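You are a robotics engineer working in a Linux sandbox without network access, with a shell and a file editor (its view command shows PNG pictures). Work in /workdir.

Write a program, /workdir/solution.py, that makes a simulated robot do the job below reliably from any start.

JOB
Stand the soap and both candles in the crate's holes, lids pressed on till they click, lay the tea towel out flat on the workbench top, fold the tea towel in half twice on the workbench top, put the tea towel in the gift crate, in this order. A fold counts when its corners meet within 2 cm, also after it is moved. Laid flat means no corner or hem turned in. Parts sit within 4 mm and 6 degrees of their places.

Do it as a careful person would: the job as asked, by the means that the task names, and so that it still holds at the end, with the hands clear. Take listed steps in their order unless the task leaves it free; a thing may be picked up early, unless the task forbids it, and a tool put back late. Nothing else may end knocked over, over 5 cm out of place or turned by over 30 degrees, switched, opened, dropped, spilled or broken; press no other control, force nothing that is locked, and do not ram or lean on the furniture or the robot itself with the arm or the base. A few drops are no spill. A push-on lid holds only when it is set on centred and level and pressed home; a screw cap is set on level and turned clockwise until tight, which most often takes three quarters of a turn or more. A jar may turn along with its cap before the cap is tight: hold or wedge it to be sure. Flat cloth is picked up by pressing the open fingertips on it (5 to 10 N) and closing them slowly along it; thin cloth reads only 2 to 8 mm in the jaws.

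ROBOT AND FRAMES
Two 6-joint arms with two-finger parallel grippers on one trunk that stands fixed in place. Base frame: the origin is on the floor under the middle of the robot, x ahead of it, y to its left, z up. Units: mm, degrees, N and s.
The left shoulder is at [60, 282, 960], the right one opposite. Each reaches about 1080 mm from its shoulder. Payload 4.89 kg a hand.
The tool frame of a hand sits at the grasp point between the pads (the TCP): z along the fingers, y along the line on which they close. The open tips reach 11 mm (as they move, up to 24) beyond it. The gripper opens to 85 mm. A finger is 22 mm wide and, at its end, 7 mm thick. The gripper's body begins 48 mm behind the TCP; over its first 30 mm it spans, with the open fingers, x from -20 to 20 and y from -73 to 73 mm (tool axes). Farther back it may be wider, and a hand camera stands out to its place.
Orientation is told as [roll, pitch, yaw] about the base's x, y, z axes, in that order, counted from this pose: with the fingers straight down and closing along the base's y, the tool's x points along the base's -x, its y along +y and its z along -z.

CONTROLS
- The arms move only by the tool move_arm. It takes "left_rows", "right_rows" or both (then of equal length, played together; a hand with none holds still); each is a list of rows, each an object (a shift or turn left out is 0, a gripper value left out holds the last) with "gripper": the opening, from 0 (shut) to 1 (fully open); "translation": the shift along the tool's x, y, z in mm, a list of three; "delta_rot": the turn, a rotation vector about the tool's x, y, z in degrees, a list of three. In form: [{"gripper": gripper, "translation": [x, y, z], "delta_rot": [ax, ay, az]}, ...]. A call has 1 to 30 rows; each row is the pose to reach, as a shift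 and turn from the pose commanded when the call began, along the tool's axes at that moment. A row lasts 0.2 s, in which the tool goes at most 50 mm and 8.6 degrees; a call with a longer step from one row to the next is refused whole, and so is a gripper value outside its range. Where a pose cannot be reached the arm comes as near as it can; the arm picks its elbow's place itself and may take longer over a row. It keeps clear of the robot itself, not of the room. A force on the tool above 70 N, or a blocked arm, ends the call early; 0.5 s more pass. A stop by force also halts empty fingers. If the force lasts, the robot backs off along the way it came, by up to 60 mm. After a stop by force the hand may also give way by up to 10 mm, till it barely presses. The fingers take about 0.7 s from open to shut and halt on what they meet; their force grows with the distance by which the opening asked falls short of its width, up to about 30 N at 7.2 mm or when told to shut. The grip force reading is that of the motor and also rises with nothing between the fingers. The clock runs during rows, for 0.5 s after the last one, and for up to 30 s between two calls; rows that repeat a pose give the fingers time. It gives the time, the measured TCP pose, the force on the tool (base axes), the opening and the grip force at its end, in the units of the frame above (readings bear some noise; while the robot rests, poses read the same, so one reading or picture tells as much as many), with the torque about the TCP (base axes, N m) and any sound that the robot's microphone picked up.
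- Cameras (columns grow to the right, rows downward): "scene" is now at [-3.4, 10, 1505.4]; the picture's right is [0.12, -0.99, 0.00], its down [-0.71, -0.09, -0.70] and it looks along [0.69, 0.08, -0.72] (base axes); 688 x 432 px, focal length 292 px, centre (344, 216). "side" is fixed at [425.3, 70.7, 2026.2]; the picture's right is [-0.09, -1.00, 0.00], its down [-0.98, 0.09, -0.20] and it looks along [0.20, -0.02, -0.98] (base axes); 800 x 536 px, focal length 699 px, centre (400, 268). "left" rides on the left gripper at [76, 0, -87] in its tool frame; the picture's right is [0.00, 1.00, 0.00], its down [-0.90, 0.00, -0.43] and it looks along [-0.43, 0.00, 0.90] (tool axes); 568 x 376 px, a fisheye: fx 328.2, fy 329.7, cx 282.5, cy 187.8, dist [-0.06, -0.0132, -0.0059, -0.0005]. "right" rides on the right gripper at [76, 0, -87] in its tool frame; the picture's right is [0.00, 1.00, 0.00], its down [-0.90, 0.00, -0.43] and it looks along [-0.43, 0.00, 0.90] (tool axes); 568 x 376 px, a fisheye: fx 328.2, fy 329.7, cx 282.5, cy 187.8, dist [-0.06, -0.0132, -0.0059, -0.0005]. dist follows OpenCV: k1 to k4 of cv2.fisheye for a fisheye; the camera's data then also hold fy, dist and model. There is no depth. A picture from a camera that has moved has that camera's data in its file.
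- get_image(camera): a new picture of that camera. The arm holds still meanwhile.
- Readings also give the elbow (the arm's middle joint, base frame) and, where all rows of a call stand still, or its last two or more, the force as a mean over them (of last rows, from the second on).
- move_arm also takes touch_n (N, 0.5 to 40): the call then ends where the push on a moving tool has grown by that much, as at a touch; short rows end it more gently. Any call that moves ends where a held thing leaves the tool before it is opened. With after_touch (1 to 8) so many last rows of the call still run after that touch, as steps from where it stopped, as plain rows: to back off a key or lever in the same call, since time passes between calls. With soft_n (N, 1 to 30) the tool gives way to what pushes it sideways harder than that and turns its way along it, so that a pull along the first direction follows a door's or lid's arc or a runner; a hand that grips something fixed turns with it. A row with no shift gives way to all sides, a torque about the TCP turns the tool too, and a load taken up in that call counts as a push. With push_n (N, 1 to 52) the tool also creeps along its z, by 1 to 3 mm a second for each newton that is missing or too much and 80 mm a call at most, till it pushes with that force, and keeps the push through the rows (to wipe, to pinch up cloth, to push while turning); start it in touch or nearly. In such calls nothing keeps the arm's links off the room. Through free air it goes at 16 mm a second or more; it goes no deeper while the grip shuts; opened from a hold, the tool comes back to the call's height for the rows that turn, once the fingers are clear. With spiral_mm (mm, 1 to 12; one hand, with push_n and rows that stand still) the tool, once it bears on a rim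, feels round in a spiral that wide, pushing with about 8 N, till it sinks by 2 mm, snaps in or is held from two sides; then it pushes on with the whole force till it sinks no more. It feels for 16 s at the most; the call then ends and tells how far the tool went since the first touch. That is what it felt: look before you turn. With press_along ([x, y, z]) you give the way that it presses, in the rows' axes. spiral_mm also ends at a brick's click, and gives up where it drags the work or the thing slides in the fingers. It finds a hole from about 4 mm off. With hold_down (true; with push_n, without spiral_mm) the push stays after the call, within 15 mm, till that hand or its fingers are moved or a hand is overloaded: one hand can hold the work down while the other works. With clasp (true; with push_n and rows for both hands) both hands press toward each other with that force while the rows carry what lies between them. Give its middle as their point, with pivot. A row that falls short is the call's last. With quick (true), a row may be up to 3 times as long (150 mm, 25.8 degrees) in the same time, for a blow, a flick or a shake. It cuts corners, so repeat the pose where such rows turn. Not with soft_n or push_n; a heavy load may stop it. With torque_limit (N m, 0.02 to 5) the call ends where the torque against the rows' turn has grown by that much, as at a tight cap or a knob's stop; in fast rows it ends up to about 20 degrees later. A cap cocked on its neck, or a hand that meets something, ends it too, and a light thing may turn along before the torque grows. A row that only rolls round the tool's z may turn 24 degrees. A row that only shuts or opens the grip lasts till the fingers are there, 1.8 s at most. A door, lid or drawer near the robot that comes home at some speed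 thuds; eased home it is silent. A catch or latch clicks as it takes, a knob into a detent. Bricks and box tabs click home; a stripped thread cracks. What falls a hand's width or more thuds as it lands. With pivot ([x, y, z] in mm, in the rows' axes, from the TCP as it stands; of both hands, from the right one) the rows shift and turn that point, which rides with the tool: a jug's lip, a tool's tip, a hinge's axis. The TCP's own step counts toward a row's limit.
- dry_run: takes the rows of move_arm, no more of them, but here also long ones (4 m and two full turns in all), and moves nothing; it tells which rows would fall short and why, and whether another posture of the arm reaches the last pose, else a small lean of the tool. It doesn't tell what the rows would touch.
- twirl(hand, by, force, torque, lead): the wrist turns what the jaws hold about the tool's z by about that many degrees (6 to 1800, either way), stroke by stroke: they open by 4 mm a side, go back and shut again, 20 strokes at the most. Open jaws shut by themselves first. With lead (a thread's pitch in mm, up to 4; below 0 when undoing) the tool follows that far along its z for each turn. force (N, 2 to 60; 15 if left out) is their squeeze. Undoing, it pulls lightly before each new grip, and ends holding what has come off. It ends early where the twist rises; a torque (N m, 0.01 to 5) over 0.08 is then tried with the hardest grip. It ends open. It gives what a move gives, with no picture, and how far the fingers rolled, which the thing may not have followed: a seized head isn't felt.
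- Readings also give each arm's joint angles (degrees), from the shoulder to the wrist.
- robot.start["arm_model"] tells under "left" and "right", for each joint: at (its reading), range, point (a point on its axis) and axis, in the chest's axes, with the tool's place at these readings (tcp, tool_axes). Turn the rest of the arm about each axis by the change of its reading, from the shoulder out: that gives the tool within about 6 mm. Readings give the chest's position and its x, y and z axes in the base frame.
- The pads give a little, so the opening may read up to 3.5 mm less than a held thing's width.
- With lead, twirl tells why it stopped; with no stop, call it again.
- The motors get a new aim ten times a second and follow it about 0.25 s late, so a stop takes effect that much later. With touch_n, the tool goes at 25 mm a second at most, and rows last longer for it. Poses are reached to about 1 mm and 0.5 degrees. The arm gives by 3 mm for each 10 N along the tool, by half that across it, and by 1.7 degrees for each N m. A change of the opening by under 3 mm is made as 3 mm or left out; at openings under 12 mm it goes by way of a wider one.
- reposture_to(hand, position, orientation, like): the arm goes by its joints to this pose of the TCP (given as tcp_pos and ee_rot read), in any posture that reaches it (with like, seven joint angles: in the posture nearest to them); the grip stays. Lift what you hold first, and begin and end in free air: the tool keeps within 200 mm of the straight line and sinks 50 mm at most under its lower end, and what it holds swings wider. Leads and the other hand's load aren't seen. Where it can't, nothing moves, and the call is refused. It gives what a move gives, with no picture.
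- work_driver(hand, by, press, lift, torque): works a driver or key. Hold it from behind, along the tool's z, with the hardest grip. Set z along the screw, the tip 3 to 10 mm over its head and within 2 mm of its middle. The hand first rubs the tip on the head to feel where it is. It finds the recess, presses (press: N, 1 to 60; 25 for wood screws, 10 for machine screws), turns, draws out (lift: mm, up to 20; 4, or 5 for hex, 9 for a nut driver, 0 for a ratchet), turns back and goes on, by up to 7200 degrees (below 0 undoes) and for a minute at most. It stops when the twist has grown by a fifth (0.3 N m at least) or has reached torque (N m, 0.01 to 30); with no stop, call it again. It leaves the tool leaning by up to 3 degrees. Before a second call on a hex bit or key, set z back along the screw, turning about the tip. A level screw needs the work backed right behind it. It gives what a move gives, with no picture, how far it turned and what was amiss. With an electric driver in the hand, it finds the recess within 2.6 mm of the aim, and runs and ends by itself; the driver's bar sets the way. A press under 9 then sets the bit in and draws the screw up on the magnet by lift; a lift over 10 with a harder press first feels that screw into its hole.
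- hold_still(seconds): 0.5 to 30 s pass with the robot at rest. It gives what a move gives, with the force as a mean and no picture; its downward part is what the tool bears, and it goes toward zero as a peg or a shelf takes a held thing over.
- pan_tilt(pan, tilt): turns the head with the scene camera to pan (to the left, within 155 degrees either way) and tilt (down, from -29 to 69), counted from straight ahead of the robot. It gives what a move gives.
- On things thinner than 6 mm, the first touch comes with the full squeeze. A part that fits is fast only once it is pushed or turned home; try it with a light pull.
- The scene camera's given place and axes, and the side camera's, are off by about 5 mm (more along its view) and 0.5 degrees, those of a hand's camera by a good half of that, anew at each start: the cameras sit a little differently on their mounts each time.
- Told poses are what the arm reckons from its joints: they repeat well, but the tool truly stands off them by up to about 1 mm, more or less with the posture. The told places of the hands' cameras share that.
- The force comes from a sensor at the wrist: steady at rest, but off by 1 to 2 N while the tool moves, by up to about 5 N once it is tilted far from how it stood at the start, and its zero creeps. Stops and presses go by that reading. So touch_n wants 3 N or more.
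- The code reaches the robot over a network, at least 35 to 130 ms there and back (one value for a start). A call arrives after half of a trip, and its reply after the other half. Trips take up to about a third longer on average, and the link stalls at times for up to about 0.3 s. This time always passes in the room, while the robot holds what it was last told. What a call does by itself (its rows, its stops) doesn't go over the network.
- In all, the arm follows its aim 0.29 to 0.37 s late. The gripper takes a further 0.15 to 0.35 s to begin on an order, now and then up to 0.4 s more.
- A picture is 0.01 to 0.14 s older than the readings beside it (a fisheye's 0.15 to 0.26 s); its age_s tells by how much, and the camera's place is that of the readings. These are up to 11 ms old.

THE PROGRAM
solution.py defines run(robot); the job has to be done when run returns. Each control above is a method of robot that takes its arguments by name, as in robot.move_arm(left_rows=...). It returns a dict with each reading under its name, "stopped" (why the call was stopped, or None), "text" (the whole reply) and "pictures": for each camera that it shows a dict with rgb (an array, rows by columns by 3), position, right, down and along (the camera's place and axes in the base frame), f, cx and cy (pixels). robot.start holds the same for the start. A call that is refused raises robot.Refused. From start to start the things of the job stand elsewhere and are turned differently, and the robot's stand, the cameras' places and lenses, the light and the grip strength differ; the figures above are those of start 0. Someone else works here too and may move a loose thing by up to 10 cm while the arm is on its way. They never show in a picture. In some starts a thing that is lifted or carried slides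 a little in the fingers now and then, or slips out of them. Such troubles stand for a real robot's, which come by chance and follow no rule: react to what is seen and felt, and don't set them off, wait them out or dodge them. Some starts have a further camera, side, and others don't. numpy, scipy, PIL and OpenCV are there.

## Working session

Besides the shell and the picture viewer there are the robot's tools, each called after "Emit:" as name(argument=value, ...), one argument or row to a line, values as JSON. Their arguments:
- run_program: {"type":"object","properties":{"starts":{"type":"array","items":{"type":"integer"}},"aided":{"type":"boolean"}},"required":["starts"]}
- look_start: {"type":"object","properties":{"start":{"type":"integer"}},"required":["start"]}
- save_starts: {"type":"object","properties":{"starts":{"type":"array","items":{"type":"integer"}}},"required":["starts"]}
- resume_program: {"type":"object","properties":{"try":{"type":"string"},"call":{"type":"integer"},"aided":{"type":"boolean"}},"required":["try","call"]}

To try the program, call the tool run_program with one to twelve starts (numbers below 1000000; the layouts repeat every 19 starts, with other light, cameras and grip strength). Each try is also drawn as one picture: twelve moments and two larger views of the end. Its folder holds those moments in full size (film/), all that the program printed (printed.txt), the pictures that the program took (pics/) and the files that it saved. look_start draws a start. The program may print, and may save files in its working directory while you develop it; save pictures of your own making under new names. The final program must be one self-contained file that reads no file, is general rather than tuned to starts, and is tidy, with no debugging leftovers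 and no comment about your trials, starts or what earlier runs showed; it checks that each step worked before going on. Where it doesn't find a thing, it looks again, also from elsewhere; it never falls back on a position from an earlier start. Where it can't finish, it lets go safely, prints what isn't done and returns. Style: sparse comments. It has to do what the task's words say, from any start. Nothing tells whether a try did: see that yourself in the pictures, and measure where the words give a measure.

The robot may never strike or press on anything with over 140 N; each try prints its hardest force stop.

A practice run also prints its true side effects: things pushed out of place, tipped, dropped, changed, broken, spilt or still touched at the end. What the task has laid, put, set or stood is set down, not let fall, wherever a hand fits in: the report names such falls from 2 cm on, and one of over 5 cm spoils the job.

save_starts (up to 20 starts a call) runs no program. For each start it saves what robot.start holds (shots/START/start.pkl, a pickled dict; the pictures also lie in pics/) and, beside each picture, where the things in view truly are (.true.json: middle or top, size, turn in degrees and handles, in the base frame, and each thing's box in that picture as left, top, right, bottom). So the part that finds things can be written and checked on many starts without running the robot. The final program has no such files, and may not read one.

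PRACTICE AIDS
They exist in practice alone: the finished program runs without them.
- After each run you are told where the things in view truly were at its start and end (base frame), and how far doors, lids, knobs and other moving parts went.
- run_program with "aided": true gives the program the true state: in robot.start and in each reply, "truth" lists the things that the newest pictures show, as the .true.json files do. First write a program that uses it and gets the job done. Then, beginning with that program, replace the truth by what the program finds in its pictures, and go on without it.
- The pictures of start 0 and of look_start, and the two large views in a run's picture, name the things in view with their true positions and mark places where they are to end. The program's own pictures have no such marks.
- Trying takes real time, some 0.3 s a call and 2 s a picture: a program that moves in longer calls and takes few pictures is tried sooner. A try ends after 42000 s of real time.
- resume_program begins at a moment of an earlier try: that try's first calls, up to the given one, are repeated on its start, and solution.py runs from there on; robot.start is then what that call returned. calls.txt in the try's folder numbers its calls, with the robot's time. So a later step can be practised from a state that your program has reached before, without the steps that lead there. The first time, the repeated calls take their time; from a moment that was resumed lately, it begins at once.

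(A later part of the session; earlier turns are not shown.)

```bash
cd /workdir && cat src/d_sight.py src/e_parts.py
```

```text
# ---------------------------------------------------------------- seeing the bench, the crate and the parts

def find_bench(shot, near=None):
    """The bench from its front edge and its ends; near is an earlier guess to be made exact."""
    step = 3.0 if near is None else 1.5
    low, high = ((300, -1000), (1150, 1200)) if near is None else (
        (near.front - 42, near.right - 45), (near.front + 330, near.left + 48))
    view = TopView(shot, low, high, BENCH_TOP, step)
    r, g, b = np.moveaxis(view.logs(1.3 * step), -1, 0)
    wood = g + 1.5 * (g - b) - 2.0 * abs(r - g - np.median((r - g)[view.seen]))
    seen = ~grown(~view.seen, 3)
    rise_x, rise_y = (np.clip(d / 0.06, -0.3, 1) * seen for d in np.gradient(wood))
    fall_y = np.clip(-np.gradient(wood, axis=1) / 0.06, -0.3, 1) * seen
    wide, deep = round((Bench.WIDTH + 20) / step), round(300 / step)
    sums = np.cumsum(rise_x, axis=1)
    front = (sums[:, wide:] - sums[:, :-wide])[:-deep]
    sums = np.cumsum(rise_y[:, :-wide] + fall_y[:, wide:], axis=0)
    ends = sums[deep:] - sums[:-deep]
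    score = cv2.GaussianBlur((front + 2 * ends).astype(np.float32), (0, 0), 1.0)
    best = np.unravel_index(np.argmax(score), score.shape)
    if front[best] * step < 180 or ends[best] * step < 70:
        return None
    return Bench(*(view.place(best) + (20 if near is None else 7, 10)), BENCH_TOP)


class Solid:
    """An upright box or cylinder."""

    def __init__(self, xy, yaw, half, radius, top):
        self.xy, self.yaw, self.half, self.radius, self.top = np.array(xy, float), yaw, np.array(half), radius, top

    def place(self, local):
        return self.xy + np.asarray(local, float) @ np.array([heading(self.yaw), heading(self.yaw + 90)])

    def local(self, xy):
        return (np.asarray(xy, float)[..., :2] - self.xy) @ np.array([heading(self.yaw), heading(self.yaw + 90)]).T

    def beside(self, xy):
        past = abs(self.local(xy)) - self.half
        return np.linalg.norm(np.maximum(past, 0), axis=-1) + np.minimum(past.max(-1), 0) - self.radius

    def gap(self, points):
        return np.hypot(np.maximum(self.beside(points), 0), np.maximum(points[..., 2] - self.top, 0))

    def rim(self, spacing=3.0):
        """Points of the outline and their outward normals."""
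        if self.radius:
            t = np.linspace(0, 2 * np.pi, round(2 * np.pi * self.radius / spacing), endpoint=False)
            normals = np.column_stack([np.cos(t), np.sin(t)])
            return self.xy + self.radius * normals, normals
        points, normals = [], []
        for n in np.array([(1, 0), (0, 1), (-1, 0), (0, -1)]):
            reach = abs(normal(n)) @ self.half - 2.5
            for t in np.linspace(-reach, reach, round(2 * reach / spacing) + 1):
                points.append(n * self.half + t * normal(n))
                normals.append(n)
        return self.place(points), self.place(normals) - self.xy

    def shift(self, change):
        self.xy, self.yaw = self.xy + change[:2], self.yaw + change[2]


def moved(points, normals, offsets):
    return points + offsets[..., None] * np.pad(normals, [(0, 0)] * (normals.ndim - 1) + [(0, 1)])


def trace_edges(shot, layer, points, normals, reach, least):
    """For each point, how far out along its normal the layer falls most steeply, and whether it does."""
    steps = np.arange(-reach - 2, reach + 2.01, 0.25)
    uv = shot.pixels(moved(points[:, None], normals[:, None], steps))
    cells = [uv[..., 1], uv[..., 0]]
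    fall = -ndimage.gaussian_filter1d(ndimage.map_coordinates(layer, cells, order=1), 2.4, axis=1, order=1) * 4
    clear = ndimage.map_coordinates(shot.clear().astype(np.uint8), cells, order=0).all(1)
    rows = np.arange(len(points))
    k = np.argmax(fall[:, 8:-8], axis=1) + 8
    before, peak, after = (fall[rows, k + j] for j in (-1, 0, 1))
    offsets = steps[k] + 0.125 * (after - before) / np.maximum(2 * peak - before - after, 1e-6)
    return offsets, clear & (peak > least) & (peak >= before) & (peak >= after)


def snap_to_edges(solid, shot, layer, reaches, least):
    """Moves a solid onto its edges in the picture; tells which of them agree."""
    for reach in reaches:
        points, normals = solid.edges(shot.origin)
        offsets, found = trace_edges(shot, layer, points, normals, reach, least)
        arm = points[:, :2] - solid.xy
        rows = np.column_stack([normals, np.radians(arm[:, 0] * normals[:, 1] - arm[:, 1] * normals[:, 0]),
                                np.ones(len(points))])
        weights = found.astype(float)
        for scale in (reach, reach / 2, reach / 4, reach / 6):
            change = np.linalg.solve(rows.T @ (rows * weights[:, None]) + np.diag([0.05, 0.05, 0.02, 5.0]),
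                                     rows.T @ (weights * offsets * found))
            miss = offsets - rows @ change
            weights = found / (1 + (miss / scale) ** 2) ** 2
        solid.shift(change)
    return found & (abs(miss) < 1.0)


class Crate(Solid):
    """Its x runs along the row of holes, its y from the towel's compartment to the holes."""

    FLOOR, INSERT, RIM = BENCH_TOP + 6, BENCH_TOP + 26, BENCH_TOP + 32

    def __init__(self, xy, yaw):
        super().__init__(xy, yaw, (153.0, 152.0), 0.0, self.RIM)

    def box(self, local, half, top, radius=0.0):
        return Solid(self.place(local), self.yaw, half, radius, top)

    def slot(self):
        return self.box((0, 110), (35.7, 13.0), self.INSERT)

    def holes(self):
        return [self.box((x, 110), (0, 0), self.INSERT, 25.6) for x in (-97, 97)]

    def compartment(self):
        return self.box((0, -35.5), (147, 110.5), self.FLOOR)

    def walls(self):
        return ([self.box((x, 0), (3, 152), self.RIM) for x in (-150, 150)]
                + [self.box((0, y), (153, 3), self.RIM) for y in (-149, 149)]
                + [self.box((0, 110.5), (147, 35.5), self.INSERT)])

    def edges(self, _=None):
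        """Points at which the lit top faces end, and the way in which it gets darker."""
        points, normals = [], []
        for solid in (self.slot(), *self.holes(), self.box((0, 0), (147, 146), self.RIM)):
            p, n = solid.rim(3.0 if solid.top == self.INSERT else 6.0)
            points.append(np.column_stack([p, np.full(len(p), solid.top)]))
            normals.append(-n)
        p = self.place([(x, 75) for x in range(-135, 136, 6)])
        points.append(np.column_stack([p, np.full(len(p), self.INSERT)]))
        normals.append(np.tile(heading(self.yaw - 90), (len(p), 1)))
        return np.vstack(points), np.vstack(normals)

    def snap(self, shot, reaches=(6, 3, 2)):
        return snap_to_edges(self, shot, shot.layers()["light"], reaches, 0.045).sum()


def find_crate(shot, bench, yaws=range(0, 360, 2)):
    step = 3.0
    view = TopView(shot, (bench.front - 100, bench.right), (bench.back + 40, bench.left), Crate.INSERT + 3, step)
    slopes = np.dstack(np.gradient(view.logs(2.0).mean(2)))
    slopes *= (~grown(~view.seen, 1) / np.maximum(np.linalg.norm(slopes, axis=2), 0.1))[..., None]
    size = view.x.shape
    spectra = np.fft.rfft2(slopes, axes=(0, 1))
    inside = (view.x > bench.front + 60) & (view.x < bench.back - 120) & (abs(view.y - view.y.mean()) < 440)
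    points, normals = Crate((0, 0), 0).edges()
    best = (0.0, None)
    for yaw in yaws:
        turn = np.array([heading(yaw), heading(yaw + 90)])
        cells = np.round(points[:, :2] @ turn / step).astype(int)
        pattern = np.zeros((*size, 2))
        np.add.at(pattern, (cells[:, 0], cells[:, 1]), -normals @ turn)
        score = np.fft.irfft2((spectra * np.fft.rfft2(pattern, axes=(0, 1)).conj()).sum(2), size) * inside
        cell = np.unravel_index(np.argmax(score), size)
        if score[cell] > best[0]:
            best = (score[cell], Crate(view.place(cell), yaw))
    return best[1] if best[0] > 0.25 * len(points) else None


class Part(Solid):
    SHAPES = {"soap": ((35.0, 12.5), 0.0, 48.0, 42.0), "candle": ((0, 0), 25.0, 48.0, 42.0),
              "lid": ((0, 0), 25.5, 20.0, 8.0)}
    LEVELS = {"soap": 0.8, "candle": 0.5, "lid": 0.5}
    SEATS = {"soap": Crate.FLOOR, "candle": Crate.FLOOR, "lid": Crate.FLOOR + 41}

    def __init__(self, kind, xy, yaw, foot):
        half, radius, self.height, self.side = self.SHAPES[kind]
        super().__init__(xy, yaw, half, radius, foot + self.height)
        self.kind = kind

    def edges(self, eye):
        """The silhouette: the top's far side and the foot's near side."""
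        points, normals = self.rim()
        far = ((points - eye[:2]) * normals).sum(1) > 0
        return np.column_stack([points, np.where(far, self.top, self.top - self.side)]), normals

    def ring(self, margin, z):
        points, normals = self.rim()
        return np.column_stack([points + margin * normals, np.full(len(points), z)])

    def hull(self, lowest=0.0):
        return np.vstack([self.ring(3, self.top), self.ring(3, max(lowest, self.top - self.height))])

    def snap(self, shot, reaches=(12, 7, 3, 2)):
        return snap_to_edges(self, shot, shot.layers()[self.kind], reaches, 0.08).mean()

    def showing(self, shot):
        """The share of its top's border that has its colour, or None if that is hidden."""
        cells = shot.pixels(self.ring(-2.0 if self.kind == "candle" else -4.0, self.top)).T[::-1]
        clear = ndimage.map_coordinates(shot.clear().astype(np.uint8), cells, order=0) > 0
        coloured = ndimage.map_coordinates(shot.layers()[self.kind], cells, order=1) > 0.8 * self.LEVELS[self.kind]
        return coloured[clear].mean() if clear.mean() > 0.6 else None


def find_parts(shot, bench, crate):
    """The soap, the candles and the lids that stand upright in the picture."""
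    layers, parts = shot.layers(), []
    for kind, level in Part.LEVELS.items():
        labels, _ = ndimage.label(opened(ndimage.binary_fill_holes(closed(shot.clear() & (layers[kind] > level), 2)), 3))
        for index, cut in enumerate(ndimage.find_objects(labels), 1):
            pixels = (np.argwhere(labels[cut] == index) + [cut[0].start, cut[1].start])[::3, ::-1]
            part = stand_part(kind, pixels, shot, bench, crate) if len(pixels) > 80 else None
            if part is not None and all(dist(part.xy, p.xy) > 15 for p in parts if p.kind == kind):
                parts.append(part)
    return parts


def stand_part(kind, pixels, shot, bench, crate):
    """Tries the levels on which a blob of a part's colour may stand."""
    best, on_candle = (0.45, None), Part.SEATS["lid"] + 7
    for foot in [Crate.FLOOR, BENCH_TOP, Crate.INSERT] + [on_candle] * (kind == "lid"):
        part = Part(kind, (0, 0), 0, foot)
        spots = shot.on_level(pixels, part.top - part.side / 2)[:, :2]
        part.xy = spots.mean(0)
        under = (on_candle if kind == "lid" and min(hole.beside(part.xy) for hole in crate.holes()) < 0
                 else Crate.FLOOR if crate.compartment().beside(part.xy) < 0
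                 else Crate.INSERT if crate.beside(part.xy) < 0 else BENCH_TOP)
        if foot != under or not (bench.front < part.xy[0] < bench.back and bench.right < part.xy[1] < bench.left):
            continue
        for turn in (0, -15, 15) if kind == "soap" else (0,):
            guess = copy.copy(part)
            guess.yaw = bearing(fit_line(spots)[1]) + turn
            share = guess.snap(shot)
            if share > best[0]:
                best = (share, guess)
    return best[1]


def calibrate(shots, crate):
    """Finds the mounts of the hands' cameras that make all views of the crate agree, and the crate with them."""
    hands = sorted({shot.hand for shot in shots})
    spread = np.tile([3.0, 3.0, 3.0, 0.35, 0.35, 0.35], len(hands))
    local, ways = Crate((0, 0), 0).edges()

    def apply(x):
        for shot in shots:
            shot.remount(x[3:].reshape(-1, 6)[hands.index(shot.hand)])
        return Crate(x[:2], x[2])

    def misses(x, traced):
        model = apply(x)
        return np.concatenate([((model.local(shot.on_level(pixels, local[found, 2:])) - local[found, :2])
                                * ways[found]).sum(1) for shot, (found, pixels) in zip(shots, traced)])

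    x = np.concatenate([crate.xy, [crate.yaw], 0 * spread])
    for reach in (9, 7, 5, 3, 2, 1.5):
        points, normals = apply(x).edges()
        traced = []
        for shot in shots:
            offsets, found = trace_edges(shot, shot.layers()["light"], points, normals, reach, 0.045)
            traced.append((found, shot.pixels(moved(points, normals, offsets))[found]))
        weights = 1.0
        for scale in (reach / 2, reach / 3, reach / 4):
            x = optimize.least_squares(
                lambda x: np.concatenate([weights * misses(x, traced) / scale / 3, x[3:] / spread]), x, max_nfev=4).x
            weights = 1 / (1 + (misses(x, traced) / scale) ** 2)
    if (abs(misses(x, traced)) < 0.7).sum() < 130 * len(shots) or abs(x[3:] / spread).max() > 4.5:
        return None
    return dict(zip(hands, x[3:].reshape(-1, 6))), apply(x)


# ---------------------------------------------------------------- the soap, the candles and their lids

def finger_spheres(p, r, gap):
    return np.array([[*(p + r @ [x, side * (gap / 2 + radius), tip_reach(gap) - back]), radius]
                     for side in (-1, 1) for x in (-7, 0, 7) for back, radius in ((4, 4), (14, 6), (30, 9))])


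class Grasp:
    """A way to hold a part, from where it stands to its seat."""

    def __init__(self, part, start, end, width):
        self.start, self.end, self.width = start, end, width
        self.inset = 5.0 if part.kind == "lid" else 9.0
        self.opening = min(FULL_GAP, width + 20)

    def pose(self, xy, top, r):
        return at(xy, top - self.inset) - (tip_reach(self.width) - self.inset) * r[:, 2], r


class Packer:
    """Finds the crate, and stands the parts in it."""

    HAND = "left"

    def __init__(self, arms):
        self.arms = arms
        self.crate, self.parts = None, []
        self.filled = {"soap": [False], "candle": [False, False], "lid": [False, False]}
        self.clicked = [False, False]

    def park(self, hand):
        bench = self.arms.bench
        y = min(bench.right + 900, 600) if hand == "left" else min(bench.right + 190, -260)
        self.arms.travel({hand: ([bench.front - 70, y, bench.top + 320], tool())})

    def find_room(self):
        arms = self.arms
        for pan, tilt in ((None, None), (8, 48), (-10, 55), (25, 55), (8, 38)):
            if pan is not None:
                arms.call("pan_tilt", pan=pan, tilt=tilt)
            shot = arms.shot("scene")
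            arms.bench = find_bench(shot)
            self.crate = arms.bench and find_crate(shot, arms.bench)
            if self.crate:
                break
        else:
            raise Trouble("the workbench and the crate were not found")
        self.calibrate()
        bench = arms.bench
        for ahead, aside in ((90, 130), (60, 190), (130, 100)):
            shot = arms.look("right", [bench.front + ahead, bench.right + aside, bench.top], 330)
< truncated lines 315-355 >
... picture tells of."""
        told = set()
        for kind, k in (("soap", 0), ("lid", 0), ("lid", 1), ("candle", 0), ("candle", 1)):
            share = 1.0 if kind == "candle" and self.filled["lid"][k] else self.seated(kind, k).showing(shot)
            if share is not None:
                self.filled[kind][k] = share > (0.4 if self.filled[kind][k] else 0.93)
                told.add((kind, k))
        self.clicked = [clicked and on for clicked, on in zip(self.clicked, self.filled["lid"])]
        return told

    def survey(self):
        """Looks at the crate, from several sides if need be, till every part is accounted for."""
        arms, self.parts, told = self.arms, [], set()
        for yaw, away in ((0, 320), (-80, 330), (80, 330), (0, 420), (-130, 400), (130, 400)):
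            shot = arms.look(self.HAND, at(self.crate.xy, Crate.INSERT), away, yaw)
            if shot is None or not self.see_crate(shot):
                continue
            told |= self.check_seats(shot)
            for part in self.packed():
                shot.hide(part.hull(Crate.INSERT))
            self.parts += [new for new in find_parts(shot, arms.bench, self.crate)
                           if all(old.kind != new.kind or dist(old.xy, new.xy) > 15 for old in self.parts)]
            arms.bench.loose = self.crate.walls() + self.packed() + self.parts
            missing = [seats.count(False) - sum(part.kind == kind for part in self.parts)
                       for kind, seats in self.filled.items()]
            LOG("survey", missing, len(told))
            if not any(missing) and (self.parts or len(told) == 5):
                return
            if min(missing) < 0:
                self.parts = []

    def next_move(self):
        for kind, seats in self.filled.items():
            moves = [(part, k) for part in self.parts if part.kind == kind for k, full in enumerate(seats)
                     if not full and (kind != "lid" or self.filled["candle"][k])]
            if moves:
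                return min(moves, key=lambda move: dist(move[0].xy, self.seated(kind, move[1]).xy))
        return None

    def undone(self):
        return ([f"a {kind} is not in its place" for kind, seats in self.filled.items() if not all(seats)]
                or ["a lid has not clicked"] * (not all(self.clicked)))

    def pack(self):
        pressed = [0, 0]
        for _ in range(22):
            self.survey()
            move = self.next_move()
            slack = [k for k in (0, 1) if self.filled["lid"][k] and not self.clicked[k] and pressed[k] < 3]
            if move is None and not slack:
                break
            try:
                if move:
                    self.transfer(*move)
                    continue
                k = slack[0]
                pressed[k] += 1
                if pressed[k] > 1:
                    self.transfer(self.seated("lid", k), k)
                else:
                    self.press_lid(k)
            except Trouble:
                self.let_go()

    def let_go(self):
        arms, hand = self.arms, self.HAND
        if 15 < arms.gap(hand) < 75 and arms.state[hand + "_grip_force"] > 12:
            arms.lower(hand, arms.pos(hand)[2] - BENCH_TOP - 24, 5)
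            arms.fingers({hand: [arms.gap(hand) + 14] * 2})
        arms.rise(hand, max(10.0, BENCH_TOP + 125 - arms.pos(hand)[2]))

    def room_for(self, p, r, gap, without):
        """Clearance of the arm, and of the fingers, with the hand low over the crate."""
        arm = min(self.arms.clearance({self.HAND: (p + lift * UP, r)}) for lift in (0, 25, 55))
        balls = finger_spheres(p, r, gap)
        return arm, min((solid.gap(balls[:, :3]) - balls[:, 3]).min()
                        for solid in self.arms.bench.loose if solid not in without)

    def choose_grasp(self, part, seat):
        if part.kind == "soap":
            turns = [wrap(seat.yaw - part.yaw, 180) + half for half in (0, 180)]
            options = [(part.yaw + quarter, turn, 70.0 if quarter % 180 else 25.0)
                       for quarter in (0, 90, 180, 270) for turn in turns]
        else:
            options = [(yaw, turn, 2 * part.radius) for yaw in range(-165, 181, 15)
                       for turn in (0, -30, 30, -60, 60, -90, 90)]
        without = [solid for solid in self.arms.bench.loose if min(dist(solid.xy, p.xy) for p in (part, seat)) < 5
                   and isinstance(solid, Part)]
        best = (np.inf, None)
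        for pitch in (0, 10, 20, 30):
            for yaw, turn, width in options:
                cost = pitch + 0.05 * abs(wrap(yaw)) + 0.1 * abs(turn) + 12 * (width == 70)
                if cost >= best[0]:
                    continue
                grasp = Grasp(part, tool(yaw, pitch), tool(yaw + turn, pitch), width)
                arm, fingers = np.min([
                    self.room_for(*grasp.pose(part.xy, part.top, grasp.start), grasp.opening, without),
                    self.room_for(*grasp.pose(seat.xy, seat.top, grasp.end), width + 12, without)], axis=0)
                cost += 3 * max(0, 12 - arm) + 4 * max(0, 6 - fingers)
                if arm > 3 and fingers > 1.5 and cost < best[0]:
                    best = (cost, grasp)
        if best[1] is None:
            raise Trouble(f"there is no room to take the {part.kind}")
        return best[1]

    def pick(self, part, grasp):
        arms, hand = self.arms, self.HAND
        p, r = grasp.pose(part.xy, part.top, grasp.start)
        arms.travel({hand: (p + 55 * UP, r, grasp.opening)}, settle=3)
        seen = copy.copy(part)
        if seen.snap(arms.shot(hand), (5, 3, 2)) < 0.3 or dist(seen.xy, part.xy) > 5:
            raise Trouble(f"the {part.kind} is not where it was")
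        part.xy = (part.xy + seen.xy) / 2
        p, r = grasp.pose(part.xy, part.top, grasp.start)
        if arms.move({hand: (p + 30 * UP, r)}, {hand: (p, r)}, step=5, touch_n=6):
            raise Trouble(f"something is in the way of the {part.kind}")
        arms.fingers({hand: [max(0.0, grasp.width - 12)] * 3})
        if abs(arms.gap(hand) - grasp.width) > 4:
            arms.fingers({hand: [grasp.opening] * 2})
            raise Trouble(f"the {part.kind} was missed")

    def carry(self, part, grasp, goal, r, stop):
        """Takes the held part low over everything on its way, to stop that far above where it is to stand."""
        arms, hand = self.arms, self.HAND
        p0, r0 = arms.pose(hand)
        p1 = grasp.pose(goal.xy, goal.top, r)[0]
        way = np.linspace(p0[:2], p1[:2], 30)
        reach = part.radius + np.linalg.norm(part.half) + 12
        clear = max([Crate.INSERT] + [solid.top for solid in arms.bench.loose if solid is not part
                                      and solid.beside(way).min() < reach]) + 12
        z = max(p1[2] + max(stop, clear - (goal.top - goal.height)), p0[2])
        arms.move({hand: (at(p0, z), r0)}, {hand: (at(p1, z), r)}, {hand: (p1 + stop * UP, r)},
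                  step=18, swing=6, settle=3)
        if abs(arms.gap(hand) - grasp.width) > 4:
            raise Trouble(f"the {part.kind} slipped out")

    def transfer(self, part, k):
        arms, hand, lid = self.arms, self.HAND, part.kind == "lid"
        depth = 7.0 if lid else Crate.INSERT - Crate.FLOOR
        grasp = self.choose_grasp(part, self.seated(part.kind, k))
        self.pick(part, grasp)
        home, yaw, clicks = self.crate.local(part.xy), self.crate.yaw, arms.clicks
        for _ in range(2):
            r = turned(UP, self.crate.yaw - yaw) @ grasp.end
            self.carry(part, grasp, self.seated(part.kind, k), r, depth + 10)
            aim = self.aim(part, grasp, k, depth + 10)
            if aim is not None:
                break
            arms.rise(hand, 90)
            arms.call("hold_still", seconds=0.5)
            self.see_crate(arms.shot(hand))
        if aim is None or not self.insert(*grasp.pose(aim, self.seated(part.kind, k).top, r), depth):
            back = copy.copy(part)
            back.xy = self.crate.place(home) if self.crate.beside(self.crate.place(home)) < 0 else part.xy
            self.carry(part, grasp, back, turned(UP, self.crate.yaw - yaw) @ grasp.start, 16)
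            raise Trouble(f"the {part.kind} did not go in")
        arms.fingers({hand: [grasp.width + 12] * 2})
        arms.rise(hand, 40)
        self.filled[part.kind][k] = True
        arms.bench.loose = self.crate.walls() + self.packed() + [p for p in self.parts if p is not part]
        if lid:
            self.clicked[k] = arms.clicks > clicks
            self.press_lid(k)

    def aim(self, part, grasp, k, above):
        """The seat's middle after a look from right above it, or None if the crate is not where it was."""
        shot, seat = self.arms.shot(self.HAND), self.seated(part.kind, k)
        held = Part(part.kind, seat.xy, seat.yaw, Part.SEATS[part.kind] + above)
        for solid in (held, *self.packed(), *[p for p in self.parts if p is not part]):
            shot.hide(solid.hull())
        crate = copy.copy(self.crate)
        agreeing = crate.snap(shot, (3, 2))
        seen = crate.place(self.crate.local(seat.xy))
        LOG("aim", part.kind, agreeing, seen - seat.xy, crate.yaw - self.crate.yaw)
        if agreeing < 22:
            return None
        return (seat.xy + seen) / 2 if agreeing > 45 else seat.xy

    def insert(self, p, r, depth):
        arms, hand = self.arms, self.HAND

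        def short():
            return arms.pos(hand)[2] - p[2]

        arms.move({hand: (p + (depth + 5) * UP, r)}, {hand: (p - 4 * UP, r)}, step=2.5, touch_n=5)
        LOG("touch", short())
        if short() > 1.5:
            arms.press(hand, 9)
            LOG("press", short())
        if 3 < short() < depth - 6:
            arms.press(hand, 14, 8, soft_n=3)
            LOG("soft", short())
        if 3 < short() < depth + 5:
            arms.press(hand, 11, 3, spiral_mm=3.5)
            LOG("spiral", short())
        return short() <= 3

    def press_lid(self, k):
        arms, hand = self.arms, self.HAND
        now = bearing(arms.rot(hand)[:2, 1]) - 90
        for pitch, yaw in ((pitch, yaw) for pitch in (0, 10, 20, 30) for yaw in (now, 0, -30, 30, -60, 60)):
            r = tool(yaw, pitch)
            p = tips_on(at(self.crate.holes()[k].xy, self.seated("lid", k).top), r, 0.0)
            if min(arms.clearance({hand: (p + lift * UP, r)}) for lift in (-3, 25)) > 6:
                break
        else:
            raise Trouble("there is no room to press a lid")
        arms.travel({hand: (p + 22 * UP, r, 0.0)}, settle=3)
        clicks = arms.clicks
        if not arms.lower(hand, 27, 5):
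            raise Trouble("no lid was felt on the candle")
        for force in (26, 40, 52):
            arms.press(hand, force, 9)
            LOG("lid", force, arms.pos(hand)[2] - p[2], arms.state.get("heard"))
            if self.clicked[k] or arms.clicks > clicks:
                self.clicked[k] = True
                break
        arms.rise(hand, 40)

    def look_at_crate(self):
        for yaw, away in ((0, 330), (-60, 400), (60, 400)):
            shot = self.arms.look(self.HAND, at(self.crate.xy, Crate.INSERT), away, yaw)
            if shot is not None and self.see_crate(shot):
                self.arms.bench.loose = self.crate.walls() + self.packed()
                return shot
        raise Trouble("the crate was not seen")

    def left_limit(self):
        """How far to the left of the crate the bench is bare."""
        bench, start = self.arms.bench, self.crate.rim()[0][:, 1].max() + 10
        shot = self.arms.look(self.HAND, [bench.front + 180, min(start + 60, bench.left - 230), bench.top], 360, 0, gap=0)
        if shot is None or start > bench.left - 60:
            return start
        view = TopView(shot, (bench.front + 15, start), (bench.front + 350, bench.left - 20), bench.top + 10, 2.0)
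        r, g, b = np.moveaxis(view.logs(3.0), -1, 0)
        red, yellow = (v - np.median(v[:, :15][view.seen[:, :15]]) for v in (r - g, g - b))
        taken = opened(view.seen & (abs(red - 0.75 * yellow) > 0.13), 3)
        return view.y[taken].min() if taken.any() else bench.left - 60

    def make_room(self, width):
        """Slides the crate aside till that much of the bench is free to the right of it."""
        bench, crate = self.arms.bench, self.crate
        if crate.rim()[0][:, 1].min() > bench.right + width - 15:
            return
        limit = self.left_limit() - 18
        for share in np.linspace(0, 1, 11):
            goal = Crate(crate.xy, crate.yaw - share * wrap(crate.yaw, 90))
            reach = goal.rim()[0][:, 1].max() - goal.xy[1]
            goal.xy[1] = max(crate.xy[1], min(limit - reach, bench.right + width + reach))
            if goal.xy[1] - reach > bench.right + width - 15:
                break
        LOG("room", limit - bench.right, goal.xy - crate.xy, goal.yaw - crate.yaw)
        self.slide_crate(goal, 12)

    def slide_crate(self, goal, within):
        arms, hand = self.arms, self.HAND
        for _ in range(4):
            self.look_at_crate()
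            crate, turn = self.crate, wrap(goal.yaw - self.crate.yaw)
            LOG("slide", goal.xy - crate.xy, turn)
            if dist(crate.xy, goal.xy) + 2.5 * abs(turn) < within:
                return
            stages = [crate, Crate(crate.xy + max(0.0, np.sign(crate.xy[1] - goal.xy[1])) * (goal.xy - crate.xy),
                                   crate.yaw + turn * (goal.xy[1] > crate.xy[1])), Crate(goal.xy, crate.yaw + turn)]
            arms.bench.loose = []
            holds = []
            for spot, along in (((150, -20), 90), ((-150, -20), 90), ((0, -149), 0), ((90, -149), 0), ((-90, -149), 0),
                                ((150, -100), 90), ((-150, -100), 90)):
                for flip in (0, 180):
                    path = [{hand: (at(c.place(spot), BENCH_TOP + 38), tool(c.yaw + along + flip))} for c in stages]
                    room = arms.path_clearance(path[:1] + arms.plan(path[1:], start=path[0]))
                    lever = abs(normal(unit(goal.xy - crate.xy)) @ (crate.place(spot) - crate.xy))
                    if room > 10 and abs(arms.swing_and_spin(hand, *path[0][hand], *path[-1][hand])[1]) < 100:
                        holds.append((lever + 0.2 * abs(wrap(crate.yaw + along + flip)), len(holds), path))
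            if not holds:
                raise Trouble("the crate cannot be taken hold of")
            path = min(holds)[2]
            p, r = path[0][hand]
            arms.travel({hand: (p + 60 * UP, r, 30.0)})
            if not arms.move({hand: (p + 24 * UP, r)}, path[0], step=5, touch_n=6):
                arms.fingers({hand: [0.0] * 3})
                if 2.5 < arms.gap(hand) < 10:
                    arms.move(*path[1:], step=8, swing=2.5, settle=2)
                    LOG("slid", arms.force(hand), arms.gap(hand))
                arms.fingers({hand: [26.0] * 2})
            arms.rise(hand, 70)
        self.look_at_crate()
```

```bash
cd /workdir && tail -n 45 solution.py; for s in 0 17 2 7 4 8 14; do echo == $s; tail -n 14 runs/015_start$s/log.txt | cut -c1-330; done; ls runs/015_start0; cat dev/show.py dev/mont.py dev/lib.py
```

```text
    raise Trouble('no lean %s %s %s'%(hand,p,yaws))
def tcp_for(xy,z,R,gap):
    """TCP so that the tips' lowest edge is at xy,z"""
    x=R[:,0]; e=-11*x*np.clip(x[2]/0.15,-1,1)
    return at(xy,z)-tip_reach(gap)*R[:,2]-e
def pinch(a,hand,xy,R,g=55,push=7,pics=True,n=8):
    p=tcp_for(xy,743,R,g)
    a.move({hand:(p+[0,0,60],R,g)})
    if pics: a.tw(hand)
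    a.move({hand:(p,R,g)},step=20)
    a.fingers({hand:[g]*3+list(np.linspace(g,0,n+1)[1:])},push_n=push); a.show('pinched',[hand])
    if pics: a.tw(hand)
CAM_AT=np.array([76.0,0,-87]); CAM_AX=np.array([-0.4307,0,0.9025])
def look_pose(target,d,yaw,pitch):
    R=tool(yaw,pitch); return np.asarray(target,float)-R@(CAM_AT+d*CAM_AX),R
def thing(T,name): return [t for t in T if t['name']==name and 'centre' in t]
def TW(a,tag,cam='scene'):
    o=a.robot.get_image(camera=cam); a.n+=1
    cv2.imwrite('v%03d_%s.jpg'%(a.n,tag),o['pictures'][cam]['rgb'][:,:,::-1])
    t=[t for t in o.get('truth',[]) if t['name']=='tea towel']
    B=a.bench
    if t: LOG('TW',tag,(np.array(t[0]['own_corners'])-[B.front,B.right,740]).round().astype(int).tolist(),t[0]['lies_open'],t[0]['top_z']-740)
def keep(a,P,**kw):
    import pickle
    return dict(bench=(a.bench.front,a.bench.right),crate=(*P.crate.xy,P.crate.yaw),mounts={h:m.tolist() for h,m in a.mounts.items()},**kw)
def run(robot):
    a=XArms(robot); P=Packer(a)
    P.find_room(); B=a.bench
    P.make_room(640); P.park('left')
    LOG('STATE',keep(a,P))
    T=Towel(a,P)
    c=T.see('right',[B.front+170,B.right+160],360)
    cs=[k for k in c.corners if k.true]; LOG([(k.tip-[B.front,B.right]).round().tolist() for k in cs]); TW(a,'start')
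    k=min(cs,key=lambda k:k.tip[0])
    if not T.take('right',k): return
    LOG('edge on left',normal(k.inward)@k.edge>0)
    xy=T.trail('right')
    c=T.see('left',xy-[0,40],330)
    k=c.end_toward(np.array([0,1.0])); LOG([((k.tip-[B.front,B.right]).round().tolist(),k.true) for k in c.corners])
    if k.true: LOG('edge on left',normal(k.inward)@k.edge>0)
    if not T.take('left',k): return
    span=T.stretch(360); T.shake(HANDS,2); TW(a,'diag')
    y=T.left_end()-310; f=B.front; s=span-14
    a.move(T.both(f+20,y,330,s),T.both(f+30,y,260,s),T.both(f+130,y,170,s),T.both(f+280,y,90,s),step=22); TW(a,'laid')
    LOG('HELD',{h:v[0] for h,v in T.held.items()})
== 0
33 c16 room 968.4 [0.0, 80.1] 4.7
36 c18 slide [0.3, 79.8] 4.4
46 c22 slid [-1.2, -3.6, 0.5] 5.9
51 c26 slide [1.7, 0.7] -0.3
54 c27 STATE {'bench': (np.float64(567.0), np.float64(-530.0)), 'crate': (np.float64(779.4704560363582), np.float64(267.42354089082255), np.float64(83.27082263310858)), 'mounts': {'left': [0.48706468029510475, 0.3746371129263385, 0.02738667048067651, 0.3806817967254717, -0.050603068563093476, -0.03851016771971464], 'right': [-2.
57 c29 [[39.0, 101.0]]
57 c30 TW start [[170, 95, 1], [308, 137, 1], [194, 177, 32], [40, 104, 1]] 0.2 66.0
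60 c31 TROUBLE stopped in row 11 (right hand): the arm was blocked; the commanded pose is now the measured one
== 17
34 c16 room 967.0 [0.0, 154.2] -37.9
37 c18 slide [-0.1, 154.4] -37.8
53 c23 slid [-0.3, -3.7, 2.7] 6.1
59 c27 slide [0.8, 0.1] 0.7
62 c28 STATE {'bench': (np.float64(466.5), np.float64(-527.0)), 'crate': (np.float64(679.8386927165516), np.float64(276.292470928221), np.float64(273.5502107400947)), 'mounts': {'left': [-0.3427638472523502, -1.689280912223115, 1.6546606328050237, 0.2703454750957676, 0.18586541397788053, 0.044147214443717664], 'right': [1.670848
65 c30 [[110.0, 41.0]]
65 c31 TW start [[230, 67, 1], [356, 140, 1], [212, 156, 32], [112, 40, 1]] 0.2 74.0
70 c32 TROUBLE stopped in row 14 (right hand): the arm was blocked (forearm on something outside); the commanded pose is now the measured one
== 2
58 c29 [[59.0, 159.0]]
58 c30 TW start [[206, 145, 1], [343, 175, 1], [219, 229, 37], [62, 157, 1]] 0.2 67.0
60 c32 take right [476.1, -419.4] True 0 [[2.0, 0.0]]
68 c34 pinched {'right': 2.4}
68 c34 edge on left False
77 c40 TW hang [[139, 422, 349], [242, 527, 89], [221, 430, 202], [153, 499, 644]] 0.1 644.0
83 c42 TW trail [[216, 150, 1], [244, 488, 6], [160, 271, 1], [156, 79, 260]] 0.3 260.0
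87 c44 []
92 c46 take left [649.2, -94.3] False 0 [[10.0, 6.0]]
99 c49 pinched {'left': 2.4}
110 c53 span 512.5 True [[0.0, -2.0, 0.0], [-1.0, 1.0, 0.0]] [2.4, 2.4]
114 c56 TW diag [[127, 216, 107], [125, 589, 336], [146, 423, 105], [132, 49, 362]] 0.2 362.0
120 c58 TW laid [[86, 209, 7], [265, 589, 67], [97, 424, 1], [272, 50, 95]] 0.5 95.0
120 c58 HELD {'right': 0, 'left': 0}
== 7
60 c29 [[46.0, 144.0]]
60 c30 TW start [[176, 140, 1], [320, 184, 1], [202, 226, 36], [48, 144, 1]] 0.2 67.0
63 c32 take right [464.5, -384.6] True 0 [[0.0, 0.0]]
69 c34 pinched {'right': 2.0}
69 c34 edge on left False
78 c40 TW hang [[164, 444, 334], [262, 542, 88], [172, 446, 179], [142, 504, 627]] 0.1 627.0
84 c42 TW trail [[226, 86, 1], [210, 486, 1], [200, 304, 1], [178, 72, 267]] 0.3 267.0
88 c44 []
94 c46 take left [628.0, -42.6] False 0 [[0.0, 2.0]]
104 c48 pinched {'left': 4.8}
115 c52 span 507.2 True [[0.0, -2.0, -1.0], [-1.0, 3.0, 2.0]] [2.3, 2.0]
119 c55 TW diag [[140, 218, 102], [124, 594, 336], [164, 426, 112], [140, 32, 349]] 0.2 358.0
125 c57 TW laid [[76, 216, 8], [264, 594, 66], [104, 420, 4], [284, 30, 86]] 0.5 89.0
125 c57 HELD {'right': 0, 'left': 0}
== 4
33 c15 STATE {'bench': (np.float64(517.5), np.float64(-476.0)), 'crate': (np.float64(714.6186112503929), np.float64(329.3663652229031), np.float64(86.23778971126092)), 'mounts': {'left': [-0.34327237641012504, 3.5173489804508655, -0.5851177060170842, -0.025792266390643196, -0.004299421212997815, 0.029041010060978364], 'right': [
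36 c17 [[115.0, 132.0]]
36 c18 TW start [[240, 121, 1], [382, 159, 1], [268, 203, 29], [116, 129, 1]] 0.2 72.0
39 c20 take right [633.0, -344.4] True 0 [[-0.0, 1.0]]
47 c22 pinched {'right': 2.4}
47 c22 edge on left False
52 c25 TROUBLE no clear way was found
== 8
35 c16 room 968.4 [0.0, 148.4] -24.8
38 c18 slide [0.8, 148.0] -24.8
53 c23 slid [1.0, -3.5, 0.0] 6.1
58 c27 slide [-0.9, 1.6] 0.6
61 c28 STATE {'bench': (np.float64(516.0), np.float64(-480.5)), 'crate': (np.float64(723.5335103550862), np.float64(318.9164840598196), np.float64(5.576592677885103)), 'mounts': {'left': [-1.1721882351604815, -0.810371190417477, 0.8316282623011805, 0.08653934152787482, 0.028567450538572983, -0.029903056713691242], 'right': [0.76
64 c30 [[95.0, 51.0]]
64 c31 TW start [[213, 128, 1], [301, 246, 1], [174, 206, 28], [98, 54, 1]] 0.2 68.0
66 c33 take right [610.6, -429.4] True 15 [[1.0, 1.0]]
74 c35 pinched {'right': 2.3}
74 c35 edge on left False
79 c38 TROUBLE no clear way was found
== 14
35 c16 room 968.4 [0.0, 112.2] 0.0
39 c18 slide [0.5, 111.6] -0.2
50 c22 slid [1.2, -3.3, 1.9] 6.0
56 c26 slide [1.7, -0.5] -0.2
59 c27 STATE {'bench': (np.float64(420.0), np.float64(-428.0)), 'crate': (np.float64(642.6026769700399), np.float64(375.804546587894), np.float64(86.03903802651733)), 'mounts': {'left': [0.7819972813106039, 3.267720135673859, 6.050508927425945, 0.08064296458639093, 0.08919729200885074, 0.03265064523343938], 'right': [-1.14624735
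62 c29 [[130.0, 47.0]]
62 c30 TW start [[258, 97, 1], [349, 205, 1], [233, 191, 23], [128, 45, 1]] 0.2 69.0
64 c32 take right [549.8, -381.0] True 30 [[1.0, 2.0]]
76 c34 pinched {'right': 6.9}
76 c34 edge on left False
81 c37 TROUBLE no clear way was found
calls.txt
film
film.png
log.txt
pics
printed.txt
shot001.pkl
shot004.pkl
shot007.pkl
shot009.pkl
shot011.pkl
shot013.pkl
shot016.pkl
shot018.pkl
shot026.pkl
shot029.pkl
solution.py
v030_start.jpg
from lib import *
# show.py cols scale run:k run:k ...
ims=[];L=[]
for a in sys.argv[3:]:
    run,ks=a.split(':')
    for k in ks.split(','):
        try: ims.append(saved(run,int(k))[0].rgb); L.append(run[4:]+' '+k)
        except FileNotFoundError: print('no',a,k)
sheet(ims,int(sys.argv[1]),labels=L,scale=float(sys.argv[2]))
import sys,glob
from PIL import Image, ImageDraw
def mont(files,out,cols=3,scale=1.0):
    ims=[Image.open(f).convert('RGB') for f in files]
    w=int(max(i.width for i in ims)*scale);h=int(max(i.height for i in ims)*scale)
    W=Image.new('RGB',(w*min(cols,len(ims)),h*((len(ims)+cols-1)//cols)))
    for k,(i,f) in enumerate(zip(ims,files)):
        i=i.resize((int(i.width*scale),int(i.height*scale)),Image.BICUBIC)
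        ImageDraw.Draw(i).text((3,3),f.split('/')[-1],fill='cyan')
        W.paste(i,((k%cols)*w,(k//cols)*h))
    W.save(out)
if __name__=='__main__':
    mont(sys.argv[4:],sys.argv[1],int(sys.argv[2]),float(sys.argv[3]))
import glob,json,pickle,sys,os
sys.path.insert(0,'/workdir/dev')
exec(''.join(open(f).read() for f in sorted(glob.glob('/workdir/src/[a-z]_*.py'))))
from room import things
def rot_of(r): return Rotation.from_euler('xyz',r,degrees=True).as_matrix()@FINGERS_DOWN
def start_shot(s,cam):
    st=pickle.load(open(f'/workdir/shots/{s}/start.pkl','rb'))
    poses={h:(np.array(st[h+'_tcp_pos']),rot_of(st[h+'_ee_rot'])) for h in HANDS}
    return Shot(st['pictures'][cam],poses,{h:st[h+'_finger_gap'] for h in HANDS},cam if cam in HANDS else None)
def true_bench(s):
    b=[t for t in things(s%19) if t['name']=='workbench top'][0]['top']
    return Bench(b[0]-229.5,b[1]-590,740.0)
def file_shot(path,gap=85):
    c=json.load(open(path.replace('.png','.json'))); c['rgb']=cv2.imread(path)[:,:,::-1].copy()
    cam=path.split('_')[-1][:-4]
    if cam not in HANDS: return Shot(c)
    A=np.column_stack([c[k] for k in('right','down','along')]); M=np.array([[0,1,0],[-.9025,0,-.4307],[-.4307,0,.9025]]).T
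    R=A@M.T; p=np.array(c['position'])-R@[76,0,-87]
    return Shot(c,{cam:(p,R)},{cam:gap},cam)
def draw_cloth(cl,marks=(),ymax=760):
    v=cl.view; im=v.rgb.clip(0,255).astype(np.uint8).copy(); im[~cl.seen]//=2
    f=lambda p:tuple(int(round(t)) for t in ((np.array(p[:2])-v.low)/v.step)[::-1])
    if cl.found:
        for p,r in zip(cl.outline[::2],cl.real[::2]): cv2.circle(im,f(p),0,(0,160,0) if r else (255,0,255))
        for c in cl.corners:
            cv2.circle(im,f(c.tip),5,(0,0,255) if c.true else (255,255,0),1)
            if c.true:
                cv2.line(im,f(c.tip),f(c.tip+c.hem*c.hem_run),(255,0,0)); cv2.line(im,f(c.tip),f(c.tip+c.edge*c.edge_run),(0,0,255))
    for m in marks: cv2.drawMarker(im,f(m),(0,255,255),0,8)
    return np.ascontiguousarray(im[:,:ymax][::-1,::-1])
def sheet(ims,cols,path='/workdir/viz/m.png',labels=None,scale=1):
    h=max(i.shape[0] for i in ims);w=max(i.shape[1] for i in ims)
    W=np.zeros((h*((len(ims)+cols-1)//cols),w*min(cols,len(ims)),3),np.uint8)
    for k,i in enumerate(ims):
        W[k//cols*h:k//cols*h+i.shape[0],k%cols*w:k%cols*w+i.shape[1]]=i
        if labels: cv2.putText(W,str(labels[k]),(k%cols*w+4,k//cols*h+18),0,0.55/min(scale,1),(0,255,255),1 if scale>0.7 else 2)
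    if scale!=1: W=cv2.resize(W,None,fx=scale,fy=scale,interpolation=cv2.INTER_AREA if scale<1 else cv2.INTER_CUBIC)
    cv2.imwrite(path,W[:,:,::-1])
def saved(run,k):
    d=pickle.load(open(f'/workdir/runs/{run}/shot{k:03d}.pkl','rb')); sh=Shot.__new__(Shot); sh.__dict__.update(d['sh']); sh._clear=sh._layers=None
    return sh,(Bench(*d['bench'],740.0) if d['bench'] else None)
def true_crate(s):
    c=[t for t in things(s%19) if t['name']=='gift crate' and 'centre' in t][0]; return Crate(c['centre'][:2],c['yaw'])
```

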